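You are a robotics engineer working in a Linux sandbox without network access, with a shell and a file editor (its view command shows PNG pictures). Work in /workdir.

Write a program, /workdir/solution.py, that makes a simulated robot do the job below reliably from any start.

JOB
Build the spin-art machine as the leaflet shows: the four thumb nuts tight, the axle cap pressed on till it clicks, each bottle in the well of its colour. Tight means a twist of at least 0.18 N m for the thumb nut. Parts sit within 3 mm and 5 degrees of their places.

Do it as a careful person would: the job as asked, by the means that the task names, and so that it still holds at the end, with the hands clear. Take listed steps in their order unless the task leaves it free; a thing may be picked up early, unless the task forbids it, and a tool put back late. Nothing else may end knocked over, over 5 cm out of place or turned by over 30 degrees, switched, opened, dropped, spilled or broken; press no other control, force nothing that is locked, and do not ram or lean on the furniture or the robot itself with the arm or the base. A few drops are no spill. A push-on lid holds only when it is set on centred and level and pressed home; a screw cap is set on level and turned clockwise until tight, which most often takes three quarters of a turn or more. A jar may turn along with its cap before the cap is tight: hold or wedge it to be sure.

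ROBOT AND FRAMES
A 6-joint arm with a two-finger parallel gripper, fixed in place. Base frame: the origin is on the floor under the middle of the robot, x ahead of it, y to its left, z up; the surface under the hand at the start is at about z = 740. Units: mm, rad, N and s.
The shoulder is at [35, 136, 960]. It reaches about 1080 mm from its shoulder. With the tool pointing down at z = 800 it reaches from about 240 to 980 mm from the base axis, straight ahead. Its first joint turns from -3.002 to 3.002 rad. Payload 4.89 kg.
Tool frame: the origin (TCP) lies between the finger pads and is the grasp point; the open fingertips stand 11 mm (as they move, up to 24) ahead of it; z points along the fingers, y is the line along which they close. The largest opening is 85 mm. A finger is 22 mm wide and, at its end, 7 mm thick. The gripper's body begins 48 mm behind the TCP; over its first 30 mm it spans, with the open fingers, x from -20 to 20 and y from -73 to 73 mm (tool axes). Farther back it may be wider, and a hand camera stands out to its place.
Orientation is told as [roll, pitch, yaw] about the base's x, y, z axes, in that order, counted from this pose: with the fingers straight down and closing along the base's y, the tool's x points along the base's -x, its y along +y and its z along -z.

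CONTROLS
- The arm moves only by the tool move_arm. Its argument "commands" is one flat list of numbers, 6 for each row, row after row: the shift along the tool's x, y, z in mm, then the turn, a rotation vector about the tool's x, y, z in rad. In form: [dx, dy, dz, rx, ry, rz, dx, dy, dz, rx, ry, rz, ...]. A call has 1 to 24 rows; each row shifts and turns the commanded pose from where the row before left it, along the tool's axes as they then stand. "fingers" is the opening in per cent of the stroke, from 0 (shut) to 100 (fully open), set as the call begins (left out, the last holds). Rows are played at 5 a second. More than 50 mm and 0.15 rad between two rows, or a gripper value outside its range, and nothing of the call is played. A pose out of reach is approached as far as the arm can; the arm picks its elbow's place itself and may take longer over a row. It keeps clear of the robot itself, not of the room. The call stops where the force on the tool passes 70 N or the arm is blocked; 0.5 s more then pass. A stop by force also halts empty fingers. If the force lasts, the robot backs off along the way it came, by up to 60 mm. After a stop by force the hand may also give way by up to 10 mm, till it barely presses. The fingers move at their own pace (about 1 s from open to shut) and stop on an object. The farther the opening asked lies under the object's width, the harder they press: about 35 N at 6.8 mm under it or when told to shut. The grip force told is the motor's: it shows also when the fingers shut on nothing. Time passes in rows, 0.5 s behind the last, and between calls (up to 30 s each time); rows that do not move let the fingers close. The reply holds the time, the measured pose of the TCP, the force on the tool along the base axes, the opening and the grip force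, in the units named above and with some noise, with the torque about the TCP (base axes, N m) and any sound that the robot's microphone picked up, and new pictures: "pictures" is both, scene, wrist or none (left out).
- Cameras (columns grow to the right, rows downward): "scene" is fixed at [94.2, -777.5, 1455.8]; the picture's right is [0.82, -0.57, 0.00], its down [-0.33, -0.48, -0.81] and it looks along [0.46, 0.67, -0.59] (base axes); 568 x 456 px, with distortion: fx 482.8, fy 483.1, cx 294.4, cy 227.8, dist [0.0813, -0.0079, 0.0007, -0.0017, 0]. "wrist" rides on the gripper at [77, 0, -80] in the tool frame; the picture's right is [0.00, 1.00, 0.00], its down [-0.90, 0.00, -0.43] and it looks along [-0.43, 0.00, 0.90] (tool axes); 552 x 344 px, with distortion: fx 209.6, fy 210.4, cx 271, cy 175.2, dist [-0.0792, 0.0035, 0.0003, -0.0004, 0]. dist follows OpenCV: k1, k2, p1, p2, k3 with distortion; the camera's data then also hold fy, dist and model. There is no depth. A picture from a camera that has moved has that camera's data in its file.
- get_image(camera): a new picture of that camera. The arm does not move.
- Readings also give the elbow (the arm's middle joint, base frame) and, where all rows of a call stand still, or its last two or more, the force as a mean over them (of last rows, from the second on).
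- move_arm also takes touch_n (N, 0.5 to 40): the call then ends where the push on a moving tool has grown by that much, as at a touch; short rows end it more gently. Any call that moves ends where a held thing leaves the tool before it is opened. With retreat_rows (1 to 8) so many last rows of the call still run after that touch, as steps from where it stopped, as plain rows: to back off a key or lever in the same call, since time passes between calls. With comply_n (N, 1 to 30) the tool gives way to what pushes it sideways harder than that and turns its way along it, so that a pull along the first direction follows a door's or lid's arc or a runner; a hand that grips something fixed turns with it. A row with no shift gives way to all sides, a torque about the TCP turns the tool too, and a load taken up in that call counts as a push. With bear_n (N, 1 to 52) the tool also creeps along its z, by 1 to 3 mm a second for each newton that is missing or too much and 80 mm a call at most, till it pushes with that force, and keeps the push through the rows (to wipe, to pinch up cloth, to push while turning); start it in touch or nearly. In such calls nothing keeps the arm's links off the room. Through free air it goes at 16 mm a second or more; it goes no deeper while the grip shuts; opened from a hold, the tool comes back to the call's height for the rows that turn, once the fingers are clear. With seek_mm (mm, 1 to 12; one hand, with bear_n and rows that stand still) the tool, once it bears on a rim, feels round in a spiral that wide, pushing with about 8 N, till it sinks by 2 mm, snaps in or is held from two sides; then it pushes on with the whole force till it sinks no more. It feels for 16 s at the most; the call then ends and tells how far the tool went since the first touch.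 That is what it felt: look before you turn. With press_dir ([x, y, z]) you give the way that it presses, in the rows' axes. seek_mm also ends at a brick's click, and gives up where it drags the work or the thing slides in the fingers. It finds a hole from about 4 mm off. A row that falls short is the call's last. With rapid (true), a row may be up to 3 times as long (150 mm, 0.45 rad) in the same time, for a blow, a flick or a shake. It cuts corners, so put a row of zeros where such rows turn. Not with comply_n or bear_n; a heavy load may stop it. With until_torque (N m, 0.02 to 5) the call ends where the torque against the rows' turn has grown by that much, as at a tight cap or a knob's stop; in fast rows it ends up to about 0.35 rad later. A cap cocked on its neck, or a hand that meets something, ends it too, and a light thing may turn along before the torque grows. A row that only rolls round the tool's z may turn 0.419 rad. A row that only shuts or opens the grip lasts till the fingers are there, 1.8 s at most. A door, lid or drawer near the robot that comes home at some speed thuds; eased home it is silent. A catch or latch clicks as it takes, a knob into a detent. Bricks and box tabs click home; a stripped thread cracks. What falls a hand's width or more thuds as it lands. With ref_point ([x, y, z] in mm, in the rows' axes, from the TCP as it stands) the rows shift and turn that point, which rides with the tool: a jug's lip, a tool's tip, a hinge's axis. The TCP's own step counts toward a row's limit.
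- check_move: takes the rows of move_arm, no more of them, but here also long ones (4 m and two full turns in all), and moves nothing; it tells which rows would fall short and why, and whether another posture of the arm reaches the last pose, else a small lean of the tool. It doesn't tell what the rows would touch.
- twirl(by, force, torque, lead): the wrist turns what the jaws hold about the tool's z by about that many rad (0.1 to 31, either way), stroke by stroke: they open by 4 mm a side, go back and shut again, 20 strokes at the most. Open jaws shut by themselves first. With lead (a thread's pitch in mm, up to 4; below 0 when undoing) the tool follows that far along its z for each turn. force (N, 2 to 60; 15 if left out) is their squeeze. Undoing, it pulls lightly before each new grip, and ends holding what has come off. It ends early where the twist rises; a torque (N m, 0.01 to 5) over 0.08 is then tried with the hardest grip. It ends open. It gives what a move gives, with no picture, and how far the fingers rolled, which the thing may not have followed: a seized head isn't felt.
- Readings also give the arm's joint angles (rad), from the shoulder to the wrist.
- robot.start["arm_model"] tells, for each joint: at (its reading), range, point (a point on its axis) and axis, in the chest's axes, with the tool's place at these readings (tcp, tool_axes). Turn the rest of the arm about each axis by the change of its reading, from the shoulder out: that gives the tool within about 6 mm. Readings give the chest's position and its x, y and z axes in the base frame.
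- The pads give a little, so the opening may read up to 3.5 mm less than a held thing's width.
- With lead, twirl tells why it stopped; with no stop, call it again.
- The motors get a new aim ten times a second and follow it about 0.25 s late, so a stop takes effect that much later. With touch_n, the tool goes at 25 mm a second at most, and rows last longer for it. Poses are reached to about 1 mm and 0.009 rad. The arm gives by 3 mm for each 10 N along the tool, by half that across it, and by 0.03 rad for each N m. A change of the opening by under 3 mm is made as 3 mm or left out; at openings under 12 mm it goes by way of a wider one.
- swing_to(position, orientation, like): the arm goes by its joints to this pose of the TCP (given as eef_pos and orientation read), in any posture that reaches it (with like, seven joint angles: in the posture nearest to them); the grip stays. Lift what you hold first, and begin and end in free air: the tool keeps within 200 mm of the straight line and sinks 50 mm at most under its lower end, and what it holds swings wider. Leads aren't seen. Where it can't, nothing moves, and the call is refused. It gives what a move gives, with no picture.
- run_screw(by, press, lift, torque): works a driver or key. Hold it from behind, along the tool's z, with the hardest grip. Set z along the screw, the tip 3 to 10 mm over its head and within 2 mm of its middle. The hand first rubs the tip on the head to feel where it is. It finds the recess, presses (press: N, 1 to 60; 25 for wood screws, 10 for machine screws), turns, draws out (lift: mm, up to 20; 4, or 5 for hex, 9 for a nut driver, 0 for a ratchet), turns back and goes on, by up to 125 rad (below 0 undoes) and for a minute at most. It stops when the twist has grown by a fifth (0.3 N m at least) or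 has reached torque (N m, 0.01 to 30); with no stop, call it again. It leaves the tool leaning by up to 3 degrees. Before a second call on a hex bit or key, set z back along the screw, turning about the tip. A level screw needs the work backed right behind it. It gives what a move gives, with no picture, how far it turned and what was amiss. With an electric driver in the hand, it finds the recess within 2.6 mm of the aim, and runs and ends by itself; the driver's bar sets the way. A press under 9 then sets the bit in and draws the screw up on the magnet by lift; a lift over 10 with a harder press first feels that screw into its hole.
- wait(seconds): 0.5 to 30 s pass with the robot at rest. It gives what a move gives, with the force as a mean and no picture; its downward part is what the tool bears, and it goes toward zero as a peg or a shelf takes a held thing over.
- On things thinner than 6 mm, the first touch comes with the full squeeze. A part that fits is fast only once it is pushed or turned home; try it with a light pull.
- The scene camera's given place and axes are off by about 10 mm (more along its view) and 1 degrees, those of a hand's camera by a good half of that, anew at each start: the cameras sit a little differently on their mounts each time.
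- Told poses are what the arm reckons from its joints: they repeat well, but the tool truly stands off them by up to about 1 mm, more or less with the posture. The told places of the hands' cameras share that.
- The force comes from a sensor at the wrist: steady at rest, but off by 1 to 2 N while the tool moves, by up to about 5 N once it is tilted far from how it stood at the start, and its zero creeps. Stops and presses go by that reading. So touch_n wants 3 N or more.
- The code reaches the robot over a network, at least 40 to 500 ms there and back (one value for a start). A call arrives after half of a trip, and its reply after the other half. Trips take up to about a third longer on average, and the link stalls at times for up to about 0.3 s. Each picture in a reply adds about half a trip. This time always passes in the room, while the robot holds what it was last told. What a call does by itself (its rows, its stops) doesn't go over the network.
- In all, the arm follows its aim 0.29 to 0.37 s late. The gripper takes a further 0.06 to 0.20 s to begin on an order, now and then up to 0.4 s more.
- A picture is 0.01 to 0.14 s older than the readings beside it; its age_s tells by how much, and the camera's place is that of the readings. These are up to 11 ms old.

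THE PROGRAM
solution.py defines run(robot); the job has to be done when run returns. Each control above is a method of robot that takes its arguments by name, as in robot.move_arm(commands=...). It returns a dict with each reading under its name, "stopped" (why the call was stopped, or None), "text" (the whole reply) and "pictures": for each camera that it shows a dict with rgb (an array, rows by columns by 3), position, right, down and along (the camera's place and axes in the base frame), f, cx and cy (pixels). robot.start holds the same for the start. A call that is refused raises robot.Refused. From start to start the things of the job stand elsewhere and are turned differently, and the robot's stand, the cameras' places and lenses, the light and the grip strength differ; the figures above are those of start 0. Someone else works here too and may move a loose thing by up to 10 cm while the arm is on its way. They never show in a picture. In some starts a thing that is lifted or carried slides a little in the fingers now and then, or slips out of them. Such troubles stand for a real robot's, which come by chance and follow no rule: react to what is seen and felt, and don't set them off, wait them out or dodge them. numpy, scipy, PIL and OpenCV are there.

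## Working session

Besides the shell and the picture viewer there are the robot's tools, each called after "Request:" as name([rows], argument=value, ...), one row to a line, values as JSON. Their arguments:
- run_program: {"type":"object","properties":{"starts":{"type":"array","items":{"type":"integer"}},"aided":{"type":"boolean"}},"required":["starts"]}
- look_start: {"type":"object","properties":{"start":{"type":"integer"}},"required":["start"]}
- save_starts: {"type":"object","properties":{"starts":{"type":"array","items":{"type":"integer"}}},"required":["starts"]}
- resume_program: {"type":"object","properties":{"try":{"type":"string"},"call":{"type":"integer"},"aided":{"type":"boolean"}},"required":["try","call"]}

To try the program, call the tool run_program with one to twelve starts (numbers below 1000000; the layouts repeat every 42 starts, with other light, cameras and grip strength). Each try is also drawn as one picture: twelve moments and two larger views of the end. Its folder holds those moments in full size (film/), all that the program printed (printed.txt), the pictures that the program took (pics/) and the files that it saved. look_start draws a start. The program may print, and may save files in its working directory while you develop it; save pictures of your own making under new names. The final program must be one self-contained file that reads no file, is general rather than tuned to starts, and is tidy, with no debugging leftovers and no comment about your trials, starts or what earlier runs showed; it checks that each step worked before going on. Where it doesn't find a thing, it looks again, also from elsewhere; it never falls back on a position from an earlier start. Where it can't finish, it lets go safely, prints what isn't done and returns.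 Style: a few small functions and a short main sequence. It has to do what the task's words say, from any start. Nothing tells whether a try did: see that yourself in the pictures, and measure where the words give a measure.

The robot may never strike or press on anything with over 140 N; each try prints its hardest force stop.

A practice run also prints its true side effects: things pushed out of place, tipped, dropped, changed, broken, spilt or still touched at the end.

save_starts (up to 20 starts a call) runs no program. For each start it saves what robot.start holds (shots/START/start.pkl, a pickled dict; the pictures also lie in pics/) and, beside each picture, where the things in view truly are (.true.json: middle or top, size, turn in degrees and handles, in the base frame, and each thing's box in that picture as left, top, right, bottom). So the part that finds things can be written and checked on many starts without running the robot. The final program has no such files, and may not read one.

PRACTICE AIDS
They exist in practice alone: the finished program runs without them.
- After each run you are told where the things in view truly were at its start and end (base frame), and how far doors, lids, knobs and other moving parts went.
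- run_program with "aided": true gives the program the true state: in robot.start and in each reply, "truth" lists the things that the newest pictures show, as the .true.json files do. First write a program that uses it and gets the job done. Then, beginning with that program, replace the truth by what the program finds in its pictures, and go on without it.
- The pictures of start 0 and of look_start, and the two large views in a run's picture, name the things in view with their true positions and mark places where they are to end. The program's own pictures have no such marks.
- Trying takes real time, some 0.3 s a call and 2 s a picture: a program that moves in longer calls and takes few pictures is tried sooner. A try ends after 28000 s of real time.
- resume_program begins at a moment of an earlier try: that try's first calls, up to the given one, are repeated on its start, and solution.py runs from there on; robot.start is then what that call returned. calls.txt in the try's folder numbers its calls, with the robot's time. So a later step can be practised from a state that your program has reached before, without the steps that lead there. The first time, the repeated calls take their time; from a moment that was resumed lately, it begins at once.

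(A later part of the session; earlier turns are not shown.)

View /workdir/v/a.png

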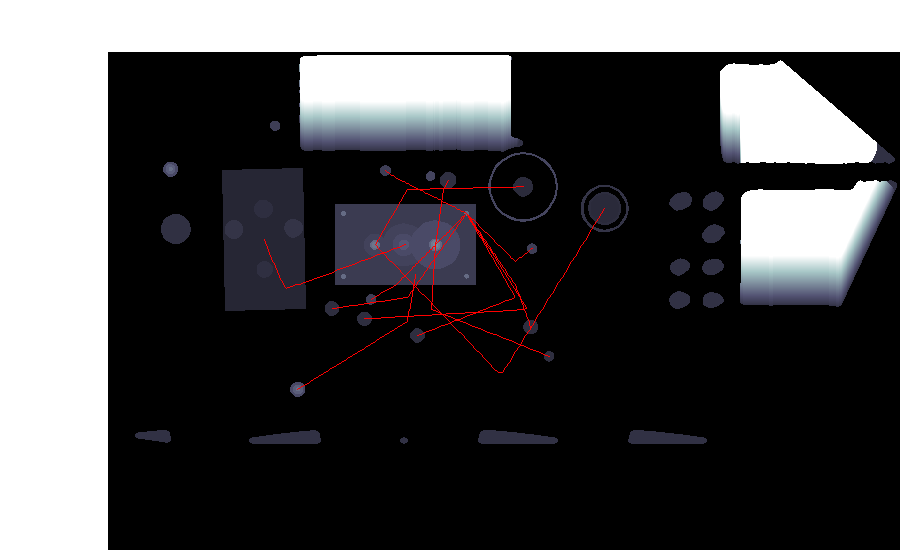

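```bash
cd /workdir && ls && cat b.sh && wc -l src/*.py exp/e6.py && cat src/p1*.py
```

```text
__pycache__
b.sh
dv.py
exp
fx.pkl
lib0.py
o1.py
o10.py
o11.py
o12.py
o13.py
o2.py
o3.py
o4.py
o5.py
o6.py
o7.py
o8.py
o9.py
pics
runs
shots
solution.py
src
src_old1
start0
t1.py
t2.py
t3.py
t4.py
t5.py
t6.py
tools.py
v
vis0.py
#!/bin/bash
# b.sh expfile [run step]
cd /workdir; cat src/p[0-9].py src/dev.py $1 > solution.py
if [ -n "$2" ]; then python - $2 $3 <<'P'
import sys,zlib,base64
s=base64.b64encode(zlib.compress(open(f'runs/{sys.argv[1]}/state{sys.argv[2]}.pkl','rb').read())).decode()
t=open('solution.py').read().replace('STATE=None',f'STATE="{s}"');open('solution.py','w').write(t)
P
grep "STATE $3 " runs/$2/log.txt; fi
python -m py_compile solution.py
   22 src/dev.py
  207 src/p1.py
  281 src/p2.py
  132 src/p3.py
  152 src/p4.py
  362 src/p5.py
   30 exp/e6.py
 1186 total
"""Builds the spin-art machine of the leaflet. Lengths are in mm, angles in rad."""
from collections import namedtuple

import cv2
import numpy as np
from scipy.optimize import least_squares
from scipy.spatial.transform import Rotation

PI = np.pi
TABLE = 740.0
CAMERA = np.array([77.0, 0.0, -80.0])
CELL = 2.0
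CORNER = np.array([150.0, -800.0])
GRID = (550, 900)

# ---------------------------------------------------------------- the kit

# Ranges of redness, blueness, brightness and brightness less twice the redness. They are logarithms,
# counted from the table top nearby.
ANY = (-9, 9)
COLOURS = {
    'table': ((-.15, .15), (-.17, .15), (-.8, .7), ANY),
    'wood': ((.42, .95), (-.5, -.02), (-.8, .9), ANY),
    'green': ((-3, -.17), (-3, .02), (-2, 1), ANY),
    'red': ((.95, 4), (-.05, 1), (-3, .4), ANY),
    'yellow': ((.3, .85), (-4, -.45), (-.7, 1.5), ANY),
    'brass': ((.36, .8), (-1.5, -.36), (-1.1, .7), ANY),
    'orange': ((.58, 2), (-2, -.08), (-1.5, .5), ANY),
    'purple': ((.12, 1.1), (.4, 3), (-3, .2), ANY),
    'blue': ((-2, .12), (.45, 3), (-2, .5), ANY),
    'black': ((-.12, .55), (-.12, .42), (-4, -.1), (-9, -.62)),
    'pale': ((.15, .5), (-.04, .36), (-.3, 2), ANY),
}

# A part is a stack of upright tubes. teeth: 6 for a hexagon, more for a gear, -6 for a hexagonal bore.
Tube = namedtuple('Tube', 'r bore low top teeth phase x y', defaults=(0, 0, 0, 0))
# A ring of points on a part that show a colour or, with shows=False, do not.
Mark = namedtuple('Mark', 'colour r z shows x y', defaults=(True, 0, 0))
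# period: the turn after which it looks the same (0 if round); tip: height of the fingertips in a grip;
# grips: (x, y, turn of the hand, width) in the part's frame.
Kind = namedtuple('Kind', 'tubes marks period tip grips')

AROUND = np.arange(36) * PI / 18
AXLE, MIDDLE, SPINDLE = (61, 0), (-2.5, 0), (-60, 0)
STUDS = [(123, 63), (-123, -63), (123, -63), (-123, 63)]
PURPLE_WELL, ORANGE_WELL = (21, -59.5), (21, 59.5)
PLATE = (140, 80)
BOARD_TOP = 28
BOARD = ([Tube(11, 0, 0, 9.5, 0, 0, *AXLE), Tube(4, 0, 9.5, 71, 0, 0, *AXLE),
          Tube(4, 0, 0, 28.5, 0, 0, *MIDDLE), Tube(4, 0, 0, 24.5, 0, 0, *SPINDLE)]
         + [Tube(3, 0, 0, 48, 0, 0, *stud) for stud in STUDS])


def centre_grips(width, turns=AROUND):
    return [(0, 0, turn, width) for turn in turns]


def bottle(colour):
    return Kind([Tube(13.5, 0, .8, 45), Tube(8.2, 0, 53.5, 64), Tube(2.5, 0, 65, 80)],
                [Mark(colour, 11, 44), Mark(colour, 7, 0), Mark('pale', 2, 60), Mark(colour, 24, 25, False)],
                0, 24, centre_grips(27))


KINDS = {
    'double gear': Kind(
        [Tube(41.7, 0, 0, 8, 26), Tube(20.8, 0, 8, 18, 12), Tube(8.6, 4.3, 18, 30)],
        [Mark('green', 30, 8), Mark('green', 12, 18), Mark('green', 52, 4, False)],
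        PI, 20, centre_grips(17.2)),
    'spindle gear': Kind(
        [Tube(20.8, 0, 0, 8, 12, PI / 12), Tube(7.9, 0, 8, 48), Tube(4.8, 0, 48, 57, 6)],
        [Mark('red', 13, 8), Mark('red', 2, 44), Mark('red', 29, 4, False)],
        PI / 3, 26, centre_grips(16)),
    'crank gear': Kind(
        [Tube(47.7, 0, 0, 8, 30, PI / 30), Tube(10.9, 0, 8, 35), Tube(8, 4.2, 35, 51, 6)],
        [Mark('yellow', 37, 8), Mark('yellow', 22, 8), Mark('yellow', 57, 4, False)],
        PI / 3, 16, centre_grips(21.8)),
    'spacer': Kind(
        [Tube(8.8, 3.4, 0, 32)],
        [Mark('black', 4, 3), Mark('black', 4, 29), Mark('black', 20, 16, False)],
        0, 12, centre_grips(17.6)),
    'cover': Kind(
        [Tube(17, 14.2, 4, 20, 0, 0, *PURPLE_WELL), Tube(17, 14.2, 4, 20, 0, 0, *ORANGE_WELL),
         Tube(17, 11.8, 4, 13.3, 0, 0, *AXLE), Tube(14.8, 8.6, 4, 15, 0, 0, *SPINDLE)],
        [Mark('purple', 15.5, 14, True, *PURPLE_WELL), Mark('orange', 15.5, 14, True, *ORANGE_WELL),
         Mark('pale', 14.4, 12, True, *AXLE), Mark('pale', 11.7, 13, True, *SPINDLE)],
        2 * PI, 5.5, [(*ring, turn, width) for ring, width in ((AXLE, 34), (SPINDLE, 29.6))
                      for turn in (PI / 2, -PI / 2)]),
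    'thumb nut': Kind(
        [Tube(13, 3.2, 5, 13)],
        [Mark('brass', 9, 12), Mark('brass', 21, 8, False)],
        0, 4, centre_grips(26)),
    'splash guard': Kind(
        [Tube(68, 65.3, 39.9, 40), Tube(18.2, 16, 3, 10)],
        [Mark('blue', 36, 4), Mark('blue', 60, 34), Mark('blue', 84, 30, False)],
        0, 4.5, centre_grips(36.5)),
    'turntable': Kind(
        [Tube(46, 43, 1, 20), Tube(31.5, 29, 11.4, 11.5), Tube(29, 5.3, 8.4, 8.5, -6)],
        [Mark('pale', 18, 8), Mark('pale', 41, 18), Mark('pale', 57, 12, False)],
        PI / 3, 10, [(-44.5 * side * np.sin(turn), 44.5 * side * np.cos(turn), turn, 3.5)
                     for turn in AROUND for side in (1, -1)]),
    'canvas': Kind(
        [Tube(28, 0, 0, 16)],
        [Mark('pale', 22, 16), Mark('pale', 3, 16), Mark('pale', 38, 10, False)],
        0, 5.5, centre_grips(56)),
    'crank': Kind(
        [Tube(15, 8.1, 3, 14.5, -6), Tube(8, 0, 16, 39, 0, 0, 35.7)],
        [Mark('red', 12, 13), Mark('wood', 3, 35, True, 35.7), Mark('red', 24, 8, False)],
        2 * PI, 4, centre_grips(30, (0, PI))),
    'axle cap': Kind(
        [Tube(8.8, 0, 0, 13)],
        [Mark('black', 5, 7), Mark('black', 17, 8, False)],
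        0, 4, centre_grips(17.6)),
    'purple bottle': bottle('purple'),
    'orange bottle': bottle('orange'),
}

# The leaflet's steps: a part, its place on the board, and over the board's top the height of its foot when it
# rests there and when it first meets what it goes on. twists: degrees to try where teeth or flats do not meet;
# key: the part on whose hexagon it sits.
Step = namedtuple('Step', 'name place seat entry twists key', defaults=((), None))
STEPS = [Step(*step) for step in (
    ('double gear', MIDDLE, 0, 29),
    ('spindle gear', SPINDLE, 0, 25, (10, -10)),
    ('crank gear', AXLE, 9.5, 71, (4, -4)),
    *(('spacer', stud, 0, 48) for stud in STUDS),
    ('cover', (0, 0), 32, 71),
    *(('thumb nut', stud, 42, 48) for stud in STUDS),
    ('splash guard', SPINDLE, 36, 58),
    ('turntable', SPINDLE, 50, 76, (30, 15, -15), 'spindle gear'),
    ('canvas', SPINDLE, 58, 70),
    ('crank', AXLE, 47, 71, (12, -12, 24, -24, 6, -6), 'crank gear'),
    ('axle cap', AXLE, 64.5, 71),
    ('purple bottle', PURPLE_WELL, 36, 52),
    ('orange bottle', ORANGE_WELL, 36, 52))]


# ---------------------------------------------------------------- geometry

def frame(x=0.0, y=0.0, z=0.0, turn=(0, 0, 0)):
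    """A pose as a 4 x 4 matrix; turn is a rotation vector or an angle about z."""
    pose = np.eye(4)
    pose[:3, :3] = Rotation.from_rotvec((0, 0, turn) if np.isscalar(turn) else turn).as_matrix()
    pose[:3, 3] = x, y, z
    return pose


def carry(pose, points):
    return np.asarray(points, float) @ pose[:3, :3].T + pose[:3, 3]


def heading(pose):
    return np.arctan2(pose[1, 0], pose[0, 0])


def wrap(angle, period=2 * PI):
    return (angle + period / 2) % period - period / 2


def apart(a, b):
    """The level distance between two poses."""
    return np.hypot(*(a - b)[:2, 3])


def ring(r, angles, z, x=0.0, y=0.0):
    return np.stack([x + r * np.cos(angles), y + r * np.sin(angles), np.full(len(angles), z)], 1)


def radii(tube, angles):
    """The outer and inner radius of a tube in these directions."""
    outer, inner = np.full(np.shape(angles), tube.r), np.full(np.shape(angles), tube.bore)
    if tube.teeth:
        off = np.abs(wrap(angles - tube.phase, 2 * PI / abs(tube.teeth)))
        if tube.teeth > 6:
            outer = outer - np.interp(off * tube.teeth / (2 * PI), [.09, .2, .33], [0, 2.8, 6.3])
        elif tube.teeth > 0:
            outer = outer / np.cos(off)
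        else:
            inner = inner / np.cos(off)
    return outer, inner


def finger_length(width):
    """How far the fingertips stand ahead of the TCP."""
    return np.sqrt(57 ** 2 - (width / 2 - 6) ** 2) - 32.7


def finger_boxes(width):
    """Opposite corners of the boxes that make up both fingers, in the tool's frame."""
    half, tip = width / 2, finger_length(width)
    boxes = [((-11, half, tip - 37), (11, half + 7.5, tip)),
             ((-7, half, tip - 37), (7, half + 13, tip - 11)),
             ((-14, half, tip - 58), (14, half + 24, tip - 37)),
             ((-20, half, -78), (20, min(half + 45, 73), tip - 44))]
    return [np.array(box) * (1, side, 1) for box in boxes for side in (1, -1)]


def box_points(box, step):
    axes = [np.linspace(a, b, int(abs(b - a) / step) + 2) for a, b in zip(*box)]
    return np.stack(np.meshgrid(*axes), -1).reshape(-1, 3)


def tool_pose(reply):
    pose = frame(*reply['eef_pos'])
    pose[:3, :3] = Rotation.from_euler('xyz', reply['orientation']).as_matrix() * (-1, 1, -1)
    return pose
```

```bash
cd /workdir && cat src/p2*.py
```

```text
# ---------------------------------------------------------------- seeing

class View:
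    """A wrist picture with its camera. trim corrects the camera's place on the hand (mm) and its axes (0.01 rad)."""

    def __init__(self, reply, trim):
        self.picture = picture = reply['pictures']['wrist']
        self.rgb = cv2.GaussianBlur(picture['rgb'].astype(np.float32), (0, 0), 0.7)
        self.lens = np.array([[picture['f'], 0, picture['cx']], [0, picture['fy'], picture['cy']], [0, 0, 1]])
        self.dist = np.array(picture['dist'], float)
        self.told = Rotation.from_matrix([picture['right'], picture['down'], picture['along']]).as_matrix()
        self.tool, self.width = tool_pose(reply), reply['width']
        self.tint = self.against_table()
        self.maps = {}
        self.correct(trim)
        self.mask_fingers()

    def correct(self, trim):
        self.trim = trim
        self.eye = carry(self.tool, CAMERA + trim[:3])
        self.axes = Rotation.from_rotvec(trim[3:6] / 100).as_matrix() @ self.told
        return self

    def mask_fingers(self):
        self.free = np.zeros(self.rgb.shape[:2], np.uint8)
        self.free[4:-4, 4:-4] = 1
        for box in finger_boxes(self.width):
            corners = self.project(carry(self.tool, box_points(box, 100)))
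            cv2.fillConvexPoly(self.free, cv2.convexHull(np.int32(corners.round())), 0)
        self.free = cv2.erode(self.free, np.ones((7, 7)))

    def against_table(self):
        red, green, blue = np.log(self.rgb + 6).transpose(2, 0, 1)
        tint = np.dstack([red - green, blue - green, green])
        table = (tint[..., 0] < -.12) & (tint[..., 1] < .05) & (green > np.log(45))
        usual = np.median(tint[table], 0) if table.sum() > 500 else np.array([-.32, -.23, 4.7])
        weight = np.float32((np.abs(tint - usual)[..., :2] < (.14, .12)).all(2) & table)
        near = cv2.GaussianBlur(np.dstack([tint * weight[..., None], weight]), (0, 0), 14)
        tint -= (near[..., :3] + usual * 1e-3) / (near[..., 3:] + 1e-3)
        return np.dstack([tint, tint[..., 2] - 2 * tint[..., 0]]).astype(np.float32)

    def colour(self, name):
        """How well each pixel has this colour, from 0 to 1."""
        if name not in self.maps:
            low, high = np.transpose(COLOURS[name])
            inside = np.minimum(self.tint - low, high - self.tint) / (.1, .1, .3, .3)
            self.maps[name] = np.float32(np.clip(inside.min(2) + .5, 0, 1))
        return self.maps[name]

    def project(self, points):
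        seen = (points - self.eye) @ self.axes.T
        x, y = np.moveaxis(seen[..., :2] / np.maximum(seen[..., 2:], 1), -1, 0)
        k1, k2, p1, p2, k3 = self.dist
        rr = np.minimum(x * x + y * y, 4.5)
        gain = 1 + rr * (k1 + rr * (k2 + rr * k3))
        bent = np.stack([x * gain + 2 * p1 * x * y + p2 * (rr + 2 * x * x),
                         y * gain + 2 * p2 * x * y + p1 * (rr + 2 * y * y)], -1)
        return bent * np.diag(self.lens)[:2] + self.lens[:2, 2]

    def on_plane(self, mask, z):
        """Where the pixels of a mask lie, if they are at height z."""
        pixels = np.argwhere(mask & (self.free > 0))[:, None, ::-1].astype(float)
        if not len(pixels):
            return np.zeros((0, 2))
        flat = cv2.undistortPointsIter(pixels, self.lens, self.dist, None, None, (3, 30, 1e-3))[:, 0]
        rays = np.c_[flat, np.ones(len(flat))] @ self.axes
        rays = rays[rays[:, 2] < -.3]
        return self.eye[:2] + rays[:, :2] * (z - self.eye[2]) / rays[:, 2:]

    def read(self, image, pixels):
        """The nearest pixels' values; those outside the picture read as its rim."""
        u, v = np.moveaxis(np.clip(pixels + .5, 0, np.array(image.shape[1::-1]) - 1).astype(int), -1, 0)
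        return image[v, u]

    def across(self, points, tangents, reach):
        """Colour profiles across the edges through these points, in steps of half a pixel."""
        pixels = self.project(points)
        along = self.project(points + .2 * tangents) - pixels
        normals = along[:, ::-1] * (1, -1) / (np.linalg.norm(along, axis=1)[:, None] + 1e-9)
        lines = pixels[:, None] + normals[:, None] * np.arange(-reach, reach + .1, .5)[:, None]
        profiles = cv2.remap(self.rgb, np.float32(lines), None, cv2.INTER_LINEAR)
        return pixels, normals, profiles, self.read(self.free, lines).all(1)


def peaks(steps):
    """For each row of half-pixel samples, the offset of its peak from the middle, and its height."""
    best = steps[:, 1:-1].argmax(1)
    before, peak, after = (steps[np.arange(len(steps)), best + k] for k in range(3))
    shift = np.clip(.5 * (before - after) / np.minimum(before - 2 * peak + after, -1e-6), -1, 1)
    return .5 * (best + 1 + shift - (steps.shape[1] - 1) / 2), peak * (peak >= np.maximum(before, after))


def outline(tubes, eye):
    """Points and tangents of the edges that an eye sees, all in the part's frame."""
    points, tangents = [], []
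    for tube in tubes:
        count = 14 * tube.teeth if tube.teeth > 6 else 6 * int(max(6, tube.r * .7))
        angles = np.arange(count) * 2 * PI / count + .01
        for side, z in [(0, tube.top), (0, tube.low), (1, tube.top)][:3 if tube.bore else 2]:
            here, onward = (ring(radii(tube, a)[side], a, z, tube.x, tube.y) for a in (angles, angles + 1e-3))
            points.append(here)
            tangents.append(onward - here)
        dx, dy = eye[0] - tube.x, eye[1] - tube.y
        if tube.teeth == 6:
            flanks = tube.phase + AROUND[3::6]
        elif tube.teeth <= 0 and np.hypot(dx, dy) > tube.r:
            flanks = np.arctan2(dy, dx) + np.arccos(tube.r / np.hypot(dx, dy)) * np.array([-1, 1])
        else:
            continue
        for z in np.arange(tube.low + 1, tube.top - .9, 1.2):
            points.append(ring(radii(tube, flanks)[0], flanks, z, tube.x, tube.y))
            tangents.append([(0, 0, 1)] * len(flanks))
    points, tangents = np.vstack(points), np.vstack(tangents)
    sight = (eye - points) / np.linalg.norm(eye - points, axis=1)[:, None]
    x, y, z = (points + sight * np.r_[.7:10:.7, 10:90:2][:, None, None]).T
    shown = np.ones(len(points), bool)
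    for tube in tubes:
        outer, inner = radii(tube, np.arctan2(y - tube.y, x - tube.x))
        r = np.hypot(x - tube.x, y - tube.y)
        shown &= ~((r < outer - .15) & (r > inner + .15) & (z > tube.low) & (z < tube.top)).any(1)
    return points[shown], tangents[shown] / np.linalg.norm(tangents[shown], axis=1)[:, None]


def edges(view, tubes, pose, reach):
    """Outline points with the nearest picture edge of each: its pixel, its normal and its strength."""
    points, tangents = outline(tubes, carry(np.linalg.inv(pose), view.eye))
    pixels, normals, profiles, free = view.across(carry(pose, points), tangents @ pose[:3, :3].T, reach + 1)
    shades = np.sqrt(profiles + 4)
    offsets, strength = peaks(np.linalg.norm(shades[:, 2:] - shades[:, :-2], axis=2))
    return points[free], (pixels + normals * offsets[:, None])[free], normals[free], strength[free]


def fit(views, tubes, pose, slack, reaches=(4, 2.5, 1.5, 1.5), pivot=None):
    """Moves a pose onto the edges in the pictures. slack: how far it is likely to shift and to turn about
    the pivot, along the hand's level axes. Gives the pose and the share of its outline that is on an edge."""
    axes = frame(*(pose[:3, 3] if pivot is None else pivot), heading(views[-1].tool))
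    local = np.linalg.inv(axes) @ pose

    def moved(change):
        return axes @ frame(*(change * slack)[:3], (change * slack)[3:]) @ local

    def misses(change):
        return np.concatenate([((view.project(carry(moved(change), points)) - pixels) * normals).sum(1)
                               for view, (points, pixels, normals, _) in zip(views, found)])

    change = np.zeros(6)
    for reach in reaches:
        found = [edges(view, tubes, moved(change), reach) for view in views]
        strength = np.concatenate([entry[3] for entry in found])
        if len(strength) < 15:
            return pose, 0.0
        for _ in range(3):
            miss = misses(change)
            slope = np.stack([misses(change + step) - miss for step in np.eye(6) * .01]) * 100
            weight = np.clip(strength / .7, 0, 1) / (1 + (3 * miss / reach) ** 2) * 300 / len(miss)
            change -= np.linalg.solve(slope * weight @ slope.T + np.eye(6), slope * weight @ miss + change)
    return moved(change), np.mean((np.abs(misses(change)) < .8) & (strength > .25))


def best_turn(view, kind, pose):
    """Turns a toothed or hexagonal part to where its outline meets the strongest edges."""
    def strength(turned):
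        return np.sqrt(edges(view, kind.tubes, turned, .5)[3]).sum()

    if not 0 < kind.period < 2 * PI:
        return pose
    pitch = 2 * PI / max(kind.tubes[0].teeth, 6)
    pose = max((pose @ frame(turn=turn) for turn in np.arange(12) * pitch / 12), key=strength)
    pose = fit([view], kind.tubes, pose, (1, 1, 0, 0, 0, .05), (1.5, 1.5))[0]
    return max((pose @ frame(turn=turn) for turn in np.arange(0, kind.period - .01, pitch)), key=strength)


def likeness(kind, views, places):
    """How well the part's marks show at each of these places (x, y, z, turn), from 0 to 1."""
    cos, sin = np.cos(places[:, 3:]), np.sin(places[:, 3:])
    scores = []
    for mark in kind.marks:
        x, y, z = ring(mark.r, AROUND[::3], mark.z, mark.x, mark.y).T
        points = np.stack([x * cos - y * sin, x * sin + y * cos, z + 0 * cos], -1) + places[:, None, :3]
        total, weights = 0, 1e-3
        for view in views:
            pixels = view.project(points)
            weight = view.read(view.free, pixels) * (300 / np.linalg.norm(points - view.eye, axis=2)) ** 2
            shown = view.read(view.colour(mark.colour), pixels)
            total = total + (weight * (shown if mark.shows else 1 - shown)).sum(1)
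            weights = weights + weight.sum(1)
        scores.append(total / weights)
    return np.prod(scores, 0) ** (1 / len(scores))


def spot(kind, views, z, allowed):
    """Likely poses of a part that stands at height z, each with its likeness, the best first."""
    mark = kind.marks[0]
    seen = np.vstack([view.on_plane(view.colour(mark.colour) > .5, z + mark.z) for view in views])
    seen = np.unique((seen / 3).round(), axis=0) * 3
    if mark.r > 5:
        seen = (seen[:, None] + ring(mark.r, AROUND[::3], 0)[:, :2]).reshape(-1, 2)
        seen, votes = np.unique((seen / 3).round(), axis=0, return_counts=True)
        seen = seen[votes >= 6] * 3
    seen = seen[allowed(seen)]
    turns = np.arange(90) * PI / 45 if kind.period == 2 * PI else [0]
    places = np.vstack([np.c_[seen - frame(turn=turn)[:2, :2] @ (mark.x, mark.y),
                              np.tile((z, turn), (len(seen), 1))] for turn in turns])
    for count in range(1, len(kind.marks) + 1):
        scores = likeness(kind._replace(marks=kind.marks[:count]), views, places)
        places, scores = places[scores > .25], scores[scores > .25]
    found = []
    while len(places):
        best = scores.argmax()
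        near = np.hypot(*(places - places[best])[:, :2].T) < 1.8 * kind.tubes[0].r
        level = near & (scores > .95 * scores[best])
        found.append((frame(*places[level, :3].mean(0), places[best, 3]), scores[best]))
        places, scores = places[~near], scores[~near]
    return found


def sightings(kind, views, z, allowed, most):
    """Poses of up to so many parts of a kind, each with a score from its colours and edges, the best first."""
    found = []
    for pose, score in spot(kind, views, z, allowed)[:most + 3]:
        nearest = sorted((view for view in views if view.read(view.free, view.project(pose[:3, 3]))),
                         key=lambda view: np.linalg.norm(view.eye - pose[:3, 3]))[:3]
        slack = (2, 2, 0, 0, 0, .05 * (kind.period == 2 * PI))
        fits = [fit([view], kind.tubes, pose, slack, (2.5, 1.5)) for view in nearest]
        if fits and score > .6:
            found.append((fits[0][0], score + np.mean([share for _, share in fits])))
    return sorted(found, key=lambda entry: -entry[1])


def rough_board(view):
    """The pose of the board's top, from the largest patch of wood in the picture."""
    wood = cv2.morphologyEx(np.uint8(view.colour('wood') > .5), cv2.MORPH_OPEN, np.ones((7, 7)))
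    count, labels, stats, _ = cv2.connectedComponentsWithStats(wood)
    if count < 2:
        return None
    patch = view.on_plane(labels == 1 + stats[1:, 4].argmax(), TABLE + BOARD_TOP)
    if len(patch) < 500:
        return None
    middle, size, degrees = cv2.minAreaRect(np.float32(patch))
    if np.abs(np.sort(size) - np.sort(PLATE) * 2).max() > 45:
        return None
    return frame(*middle, TABLE + BOARD_TOP, np.radians(degrees) + (size[1] > size[0]) * PI / 2)


def board_edges(view, board, reach):
    """Points on the rim of the board's top where wood meets table in the picture, with pixels and normals."""
    corners = np.array([(1, 1, 0), (-1, 1, 0), (-1, -1, 0), (1, -1, 0)]) * (*PLATE, 0)
    sides = list(zip(corners, np.roll(corners, 1, 0)))
    points = np.vstack([np.linspace(a, b, 50)[2:-2] for a, b in sides])
    tangents = np.repeat([np.sign(b - a) for a, b in sides], 46, 0)
    outward = np.cross((0, 0, 1), tangents)
    pixels, normals, profiles, free = view.across(carry(board, points), tangents @ board[:3, :3].T, reach + 4)
    red, green, blue = profiles.transpose(2, 0, 1)
    warmth = (red - green) / (red + green + 10)
    inner, outer = warmth[:, :-16], warmth[:, 16:]
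    meets = (inner > .01) & (inner < .25) & (outer < np.minimum(inner - .06, 0)) & (blue < green + 4)[:, 16:]
    offsets, strength = peaks(((red - green)[:, 6:-10] - (red - green)[:, 10:-6]) * meets)
    sharp = ((carry(np.linalg.inv(board), view.eye) - points) * outward).sum(1) < -2
    good = free & sharp & (strength > 0)
    return points[good], (pixels + normals * offsets[:, None])[good], normals[good]


def fit_board(views, board, trim, calibrate=False):
    """Fits the board's pose to its rim in the pictures and, if asked, the camera's trim as well.
    Gives both, and how many rim points agree."""
    def unpack(x):
        return board @ frame(x[0], x[1], 0, x[2] / 100), x[4:] if calibrate else trim

    def misses(x):
        pose, tried = unpack(x)
        return np.concatenate([((view.correct(tried).project(carry(pose, points)) - pixels) * normals).sum(1)
                               for view, (points, pixels, normals) in zip(views, rims)]) + x[3]

    x = np.r_[np.zeros(4), trim][:10 if calibrate else 4]
    for reach in (20, 10, 4, 2.5):
        rims = [board_edges(view.correct(unpack(x)[1]), unpack(x)[0], reach) for view in views]
        x = least_squares(lambda y: np.r_[misses(y), .02 * y, .5 * y[3]], x,
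                          loss='soft_l1', f_scale=max(.3, reach / 10)).x
    return *unpack(x), np.sum(np.abs(misses(x)) < .8)
```

```bash
cd /workdir && cat src/p3*.py
```

```text
# ---------------------------------------------------------------- the bench

LANDMARKS = ('cover', 'thumb nut', 'splash guard', 'purple bottle', 'orange bottle')


class Part:
    def __init__(self, name, pose):
        self.name, self.kind, self.pose = name, KINDS[name], pose

    def shell(self):
        """Points on the part's outside, in its own frame."""
        points = [ring(tube.r, AROUND, z, tube.x, tube.y) for tube in self.kind.tubes for z in (tube.low, tube.top)]
        points.append(ring(.7 * self.kind.tubes[0].r, AROUND, 0))
        if self.name == 'cover':
            points.append(box_points(((-PLATE[0], -PLATE[1], 0), (*PLATE, 0)), 12))
        return np.vstack(points)


def shifted(tube, pose):
    x, y, z = carry(pose, (tube.x, tube.y, 0))
    return tube._replace(x=x, y=y, low=tube.low + z, top=tube.top + z)


def cells(points):
    """The indices of the map cells under these points."""
    index = np.clip(((points[..., :2] - CORNER) / CELL + .5).astype(int), 0, np.array(GRID) - 1)
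    return index[..., 0], index[..., 1]


def cell_points(z):
    x, y = np.indices(GRID) * CELL + CORNER[:, None, None]
    return np.stack([x, y, np.full(GRID, z)], -1)


def disc(radius):
    return cv2.getStructuringElement(cv2.MORPH_ELLIPSE, (2 * int(radius / CELL) + 1,) * 2)


def footprint(points):
    rim = cv2.convexHull(np.int32(np.stack(cells(points)[::-1], 1)))
    return cv2.fillConvexPoly(np.zeros(GRID, np.uint8), rim, 1) > 0


def pile(heights, pose, tubes, plate=None):
    """Raises a height map to the tops of these tubes and, if given, of a plate of that thickness."""
    for tube in tubes:
        points = carry(pose, np.vstack([ring(tube.r + .5, AROUND, z, tube.x, tube.y) for z in (tube.low, tube.top)]))
        solid = footprint(points)
        if tube.bore > 20:
            solid &= ~footprint(carry(pose, ring(tube.bore - 1.5, AROUND, tube.top)))
        np.maximum(heights, points[:, 2].max(), out=heights, where=solid)
    if plate is not None:
        points = carry(pose, box_points(((-PLATE[0], -PLATE[1], plate), (*PLATE, plate)), 999))
        np.maximum(heights, points[:, 2].max(), out=heights, where=footprint(points))
    return heights


class Bench:
    """What is known to stand where: the board, the loose and the mounted parts, and all else."""

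    def __init__(self, board):
        self.board, self.loose, self.mounted = board, [], []
        self.others = np.zeros(GRID, np.float32)

    @property
    def table(self):
        return self.board[2, 3] - BOARD_TOP

    def heights(self, without=None):
        """A map of the heights of all that stands on the table; bare table reads 0."""
        heights = pile(self.others.copy(), self.board, BOARD, 0)
        for part in self.loose + self.mounted:
            if part is not without:
                pile(heights, part.pose, part.kind.tubes, 4 if part.name == 'cover' else None)
        return heights

    def covered(self, without=None):
        """A map of where the board and the known parts stand."""
        covered = pile(np.zeros(GRID), self.board, [], 0) > 0
        for part in self.loose + self.mounted:
            if part is not without:
                covered |= footprint(carry(part.pose, part.shell()))
        return covered

    def track(self, view):
        """Follows the board, which slides easily: by its rim, or by the cover and what stands on it.
        Tells whether the picture showed it well enough."""
        names = [part.name for part in self.mounted]
        if 'cover' in names:
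            tubes = [] if names.count('thumb nut') == 4 else [tube._replace(low=36) for tube in BOARD[4:]]
            for part in self.mounted[names.index('cover'):]:
                local = np.linalg.inv(self.board) @ part.pose
                tubes += [shifted(tube, local) for tube in part.kind.tubes if part.name in LANDMARKS]
            board, share = fit([view], tubes, self.board, (3, 3, 0, 0, 0, .03), (8, 5, 3, 1.5, 1.5))
            seen = share > .3
        else:
            board, _, share = fit_board([view], self.board, view.trim)
            seen = share >= 60
        SAY('track', (board - self.board)[:2, 3], round(np.degrees(wrap(heading(board) - heading(self.board))), 2), round(share, 2), board[:2, 3])
        if seen:
            for part in self.mounted:
                part.pose = board @ np.linalg.inv(self.board) @ part.pose
            self.board = board
        return seen

    def survey(self, views, wanted):
        """Finds the wanted parts (a list of names), and maps the walls, the leaflet and other things."""
        points = cell_points(TABLE)
        bare = np.max([view.read(view.colour('table') * view.free, view.project(points)) for view in views], 0)
        bare = cv2.morphologyEx(np.uint8(bare > .5), cv2.MORPH_OPEN, disc(6))
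        _, labels, stats, _ = cv2.connectedComponentsWithStats(cv2.dilate(bare, disc(10)))
        bare[labels != 1 + stats[1:, 4].argmax()] = 0
        top = cv2.fillConvexPoly(np.zeros(GRID, np.uint8), cv2.convexHull(cv2.findNonZero(bare)), 1)
        near_bare = cv2.dilate(bare, disc(75)) & top > 0
        self.loose = []
        for name in sorted(set(wanted), key=lambda name: (name != 'cover', -KINDS[name].tubes[0].r, name[0] == 'a')):
            taken = self.covered()
            found = sightings(KINDS[name], views, self.table, lambda xy: (near_bare & ~taken)[cells(xy)],
                              wanted.count(name))
            self.loose += [Part(name, pose) for pose, score in found[:wanted.count(name)] if score > 1.1]
        known = cv2.dilate(np.uint8(self.covered()), disc(12))
        self.map_others(bare, cv2.morphologyEx(top & (1 - bare) & (1 - known), cv2.MORPH_OPEN, disc(6)))

    def map_others(self, bare, things):
        """Small things count as low, wide ones as slopes like the leaflet, the table's far sides as walls."""
        wide = cv2.dilate(cv2.morphologyEx(things, cv2.MORPH_OPEN, disc(40)), disc(20)) & things
        depth = np.cumsum(wide, 0) * CELL
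        self.others = np.float32(things * (TABLE + 16) + np.minimum(2 * depth, 250) * wide)
        rows, columns = np.nonzero(bare)
        self.others[rows.max() + 4:] = self.others[:, columns.max() + 4:] = TABLE + 500
```

```bash
cd /workdir && cat src/p4*.py
```

```text
# ---------------------------------------------------------------- the arm

SHOULDER = np.array([60.0, 0.0, 960.0])
CRUISE = TABLE + 215
STILL = [0] * 6
MARGINS = {0: 1000, 2: 100, 4: 20, 6: 5, 9: 1, 13: .2}


def hand(x, y, z, yaw=0.0, lean=0.0, roll=0.0):
    """A pose of the tool; it points down, or with a lean toward its yaw."""
    return tool_pose({'eef_pos': (x, y, z), 'orientation': (roll, -lean, yaw)})


def raised(pose, rise):
    return frame(z=rise) @ pose


def posture(pose):
    """For a pose of the tool: the first joint's angle, the forearm's end and the last joint's angle."""
    wrist = carry(pose, (0, 0, -242)) - SHOULDER
    swing = np.arctan2(wrist[1], wrist[0]) - np.arcsin(134 / max(np.hypot(*wrist[:2]), 134))
    side = np.array([-np.sin(swing), np.cos(swing), 0])
    outward = np.cross(pose[:3, 2], side)
    outward /= np.linalg.norm(outward)
    forearm = SHOULDER + wrist - 134 * side - 100 * outward
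    return swing, forearm, np.arctan2(outward @ pose[:3, 1], -outward @ pose[:3, 0])


def stretch(pose):
    """The distance from the shoulder to the forearm's end; 817 with a straight elbow."""
    return np.linalg.norm(posture(pose)[1] - SHOULDER)


def within_reach(pose, most=808):
    return 250 < stretch(pose) < most and abs(posture(pose)[2]) < 2.93


def drawn_in(pose, most=806):
    """The pose, shifted toward the robot as far as the arm's reach asks."""
    while stretch(pose) > most:
        swing = posture(pose)[0]
        pose = frame(-2 * np.cos(swing), -2 * np.sin(swing)) @ pose
    return pose


def stance(pose):
    """The arguments of hand() for a pose, with the yaw counted on from the arm's own direction."""
    roll, pitch, yaw = Rotation.from_matrix(pose[:3, :3] * (-1, 1, -1)).as_euler('xyz')
    swing = posture(pose)[0]
    return np.r_[pose[:3, 3], swing + wrap(yaw - swing), -pitch, roll]


class Room:
    """Rates poses of the hand by how near it comes to the things in a height map."""

    def __init__(self, heights, width):
        self.heights = heights
        self.levels = np.stack([cv2.dilate(heights, disc(margin)) + margin for margin in MARGINS], -1)
        fingers = [box_points(box, 4 if box[1][2] > -5 else 9) for box in finger_boxes(width)]
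        camera, body = ((35, -24, -115), (108, 24, -68)), ((-42, -42, -290), (42, 42, -78))
        self.hand = np.vstack(fingers + [box_points(camera, 12), box_points(body, 14)])
        self.body = sum(map(len, fingers))
        self.forearm = box_points(((-250, -50, -55), (50, 190, -55)), 16)

    def points(self, pose):
        swing, forearm, _ = posture(pose)
        return np.vstack([carry(pose, self.hand), carry(frame(*forearm, swing), self.forearm)])

    def cost(self, pose):
        points = self.points(pose)
        touching = (self.levels[cells(points)] > points[:, 2:]).sum(0)
        return np.sqrt(touching) @ list(MARGINS.values()) + 1e5 * (points[self.body:, 2].min() < TABLE + 10)

    def corner(self, start, end, radius):
        """The corner of the two-legged level way that leads over the fewest things."""
        coarse = cv2.dilate(self.heights, np.ones((5, 5)))[2::5, 2::5]
        need = np.maximum(cv2.dilate(coarse, disc(radius / 5)), cv2.dilate(coarse, disc(130 / 5)) - 100)
        corners = np.vstack([(start + end) / 2, cell_points(0)[::12, ::12, :2].reshape(-1, 2)])
        along = np.linspace(0, 1, 40)[:, None, None]
        ways = np.concatenate([start + (corners - start) * along, corners + (end - corners) * along])
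        out = np.linalg.norm(ways - SHOULDER[:2], axis=2)
        astray = (out < min(380, *out[[0, -1], 0])) | (out > max(860, *out[[0, -1], 0]))
        rows, columns = cells(ways)
        toll = 1 + np.maximum(need[rows // 5, columns // 5] - TABLE, 0) / 25 + 50 * astray
        return corners[(toll[1:] * np.linalg.norm(np.diff(ways, axis=0), axis=2)).sum(0).argmin()]

    def way(self, start, end, load, clearance):
        """Poses from start to end that keep the hand and its load (points in the tool's frame) over all things."""
        first, last = stance(start), stance(end)
        radius = np.hypot(*(load @ start[:3, :3].T)[:, :2].T).max(initial=25) + 25
        corners = np.array([first[:2], self.corner(first[:2], last[:2], radius), last[:2]])
        reached = np.r_[0, np.linalg.norm(np.diff(corners, axis=0), axis=1).cumsum()]
        along = np.linspace(0, reached[-1], 60)
        stances = np.linspace(first, last, 60)
        stances[:, :2] = np.transpose([np.interp(along, reached, values) for values in corners.T])
        poses = [drawn_in(hand(*values), max(806, stretch(start), stretch(end))) for values in stances]
        need = []
        for pose in poses:
            points = np.vstack([self.points(pose), carry(pose, load)])
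            below = np.maximum(self.levels[(*cells(points), -1)] - max(MARGINS), TABLE)
            need.append(min(pose[2, 3] + (below - points[:, 2]).max() + clearance, CRUISE))
        need[0], need[-1] = max(need[0], first[2]), max(need[-1], last[2])
        heights = (need - 1.5 * np.maximum(np.abs(along - along[:, None]) - 15, 0)).max(1)
        return [raised(pose, z - pose[2, 3]) for pose, z in zip(poses, heights)] + [end]


class Arm:
    def __init__(self, robot):
        self.robot, self.trim, self.sounds = robot, np.zeros(6), ''
        self.note(robot.start)

    def note(self, reply):
        self.reply, self.pose, self.width = reply, tool_pose(reply), reply['width']
        self.sounds += reply['text'].partition('heard:')[2].partition('\n')[0]

    def play(self, rows, opening=None, **options):
        """Plays rows of move_arm. Tells what stopped them, if anything."""
        if opening is not None:
            options['fingers'] = float(np.clip(opening / .85, 0, 100))
        for first in range(0, len(rows), 24):
            commands = [float(value) for row in rows[first:first + 24] for value in row]
            self.note(self.robot.move_arm(commands=commands, **options))
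            if self.reply['stopped']:
                break
        return self.reply['stopped']

    def move(self, *goals, step=40, **options):
        """Goes through the poses in straight lines, by so many mm a row."""
        stances = np.array([stance(pose) for pose in (self.pose, *goals)])
        changes = np.abs(np.diff(stances, axis=0))
        efforts = np.maximum(np.linalg.norm(changes[:, :3], axis=1) / step, changes[:, 3:].sum(1) / .13)
        reached = np.r_[0, efforts.cumsum()]
        along = np.linspace(0, reached[-1], int(reached[-1]) + 2)
        poses = [hand(*values) for values in zip(*(np.interp(along, reached, values) for values in stances.T))]
        shifts = [np.linalg.inv(here) @ there for here, there in zip(poses, poses[1:])]
        rows = [[*shift[:3, 3], *Rotation.from_matrix(shift[:3, :3]).as_rotvec()] for shift in shifts]
        return self.play(rows, **options)

    def roll_to(self, angle, step, **options):
        """Sets the fingers, then turns the last joint to an angle, by so many rad a row."""
        by = angle - self.reply['joint angles'][-1]
        count = int(abs(by) / step) + 1
        return self.play([STILL] + [[0, 0, 0, 0, 0, by / count]] * count, **options)

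    def grip(self, opening):
        self.play([STILL] * 2, opening)

    def look(self):
        self.play([STILL], pictures='wrist')
        return View(self.reply, self.trim)
```

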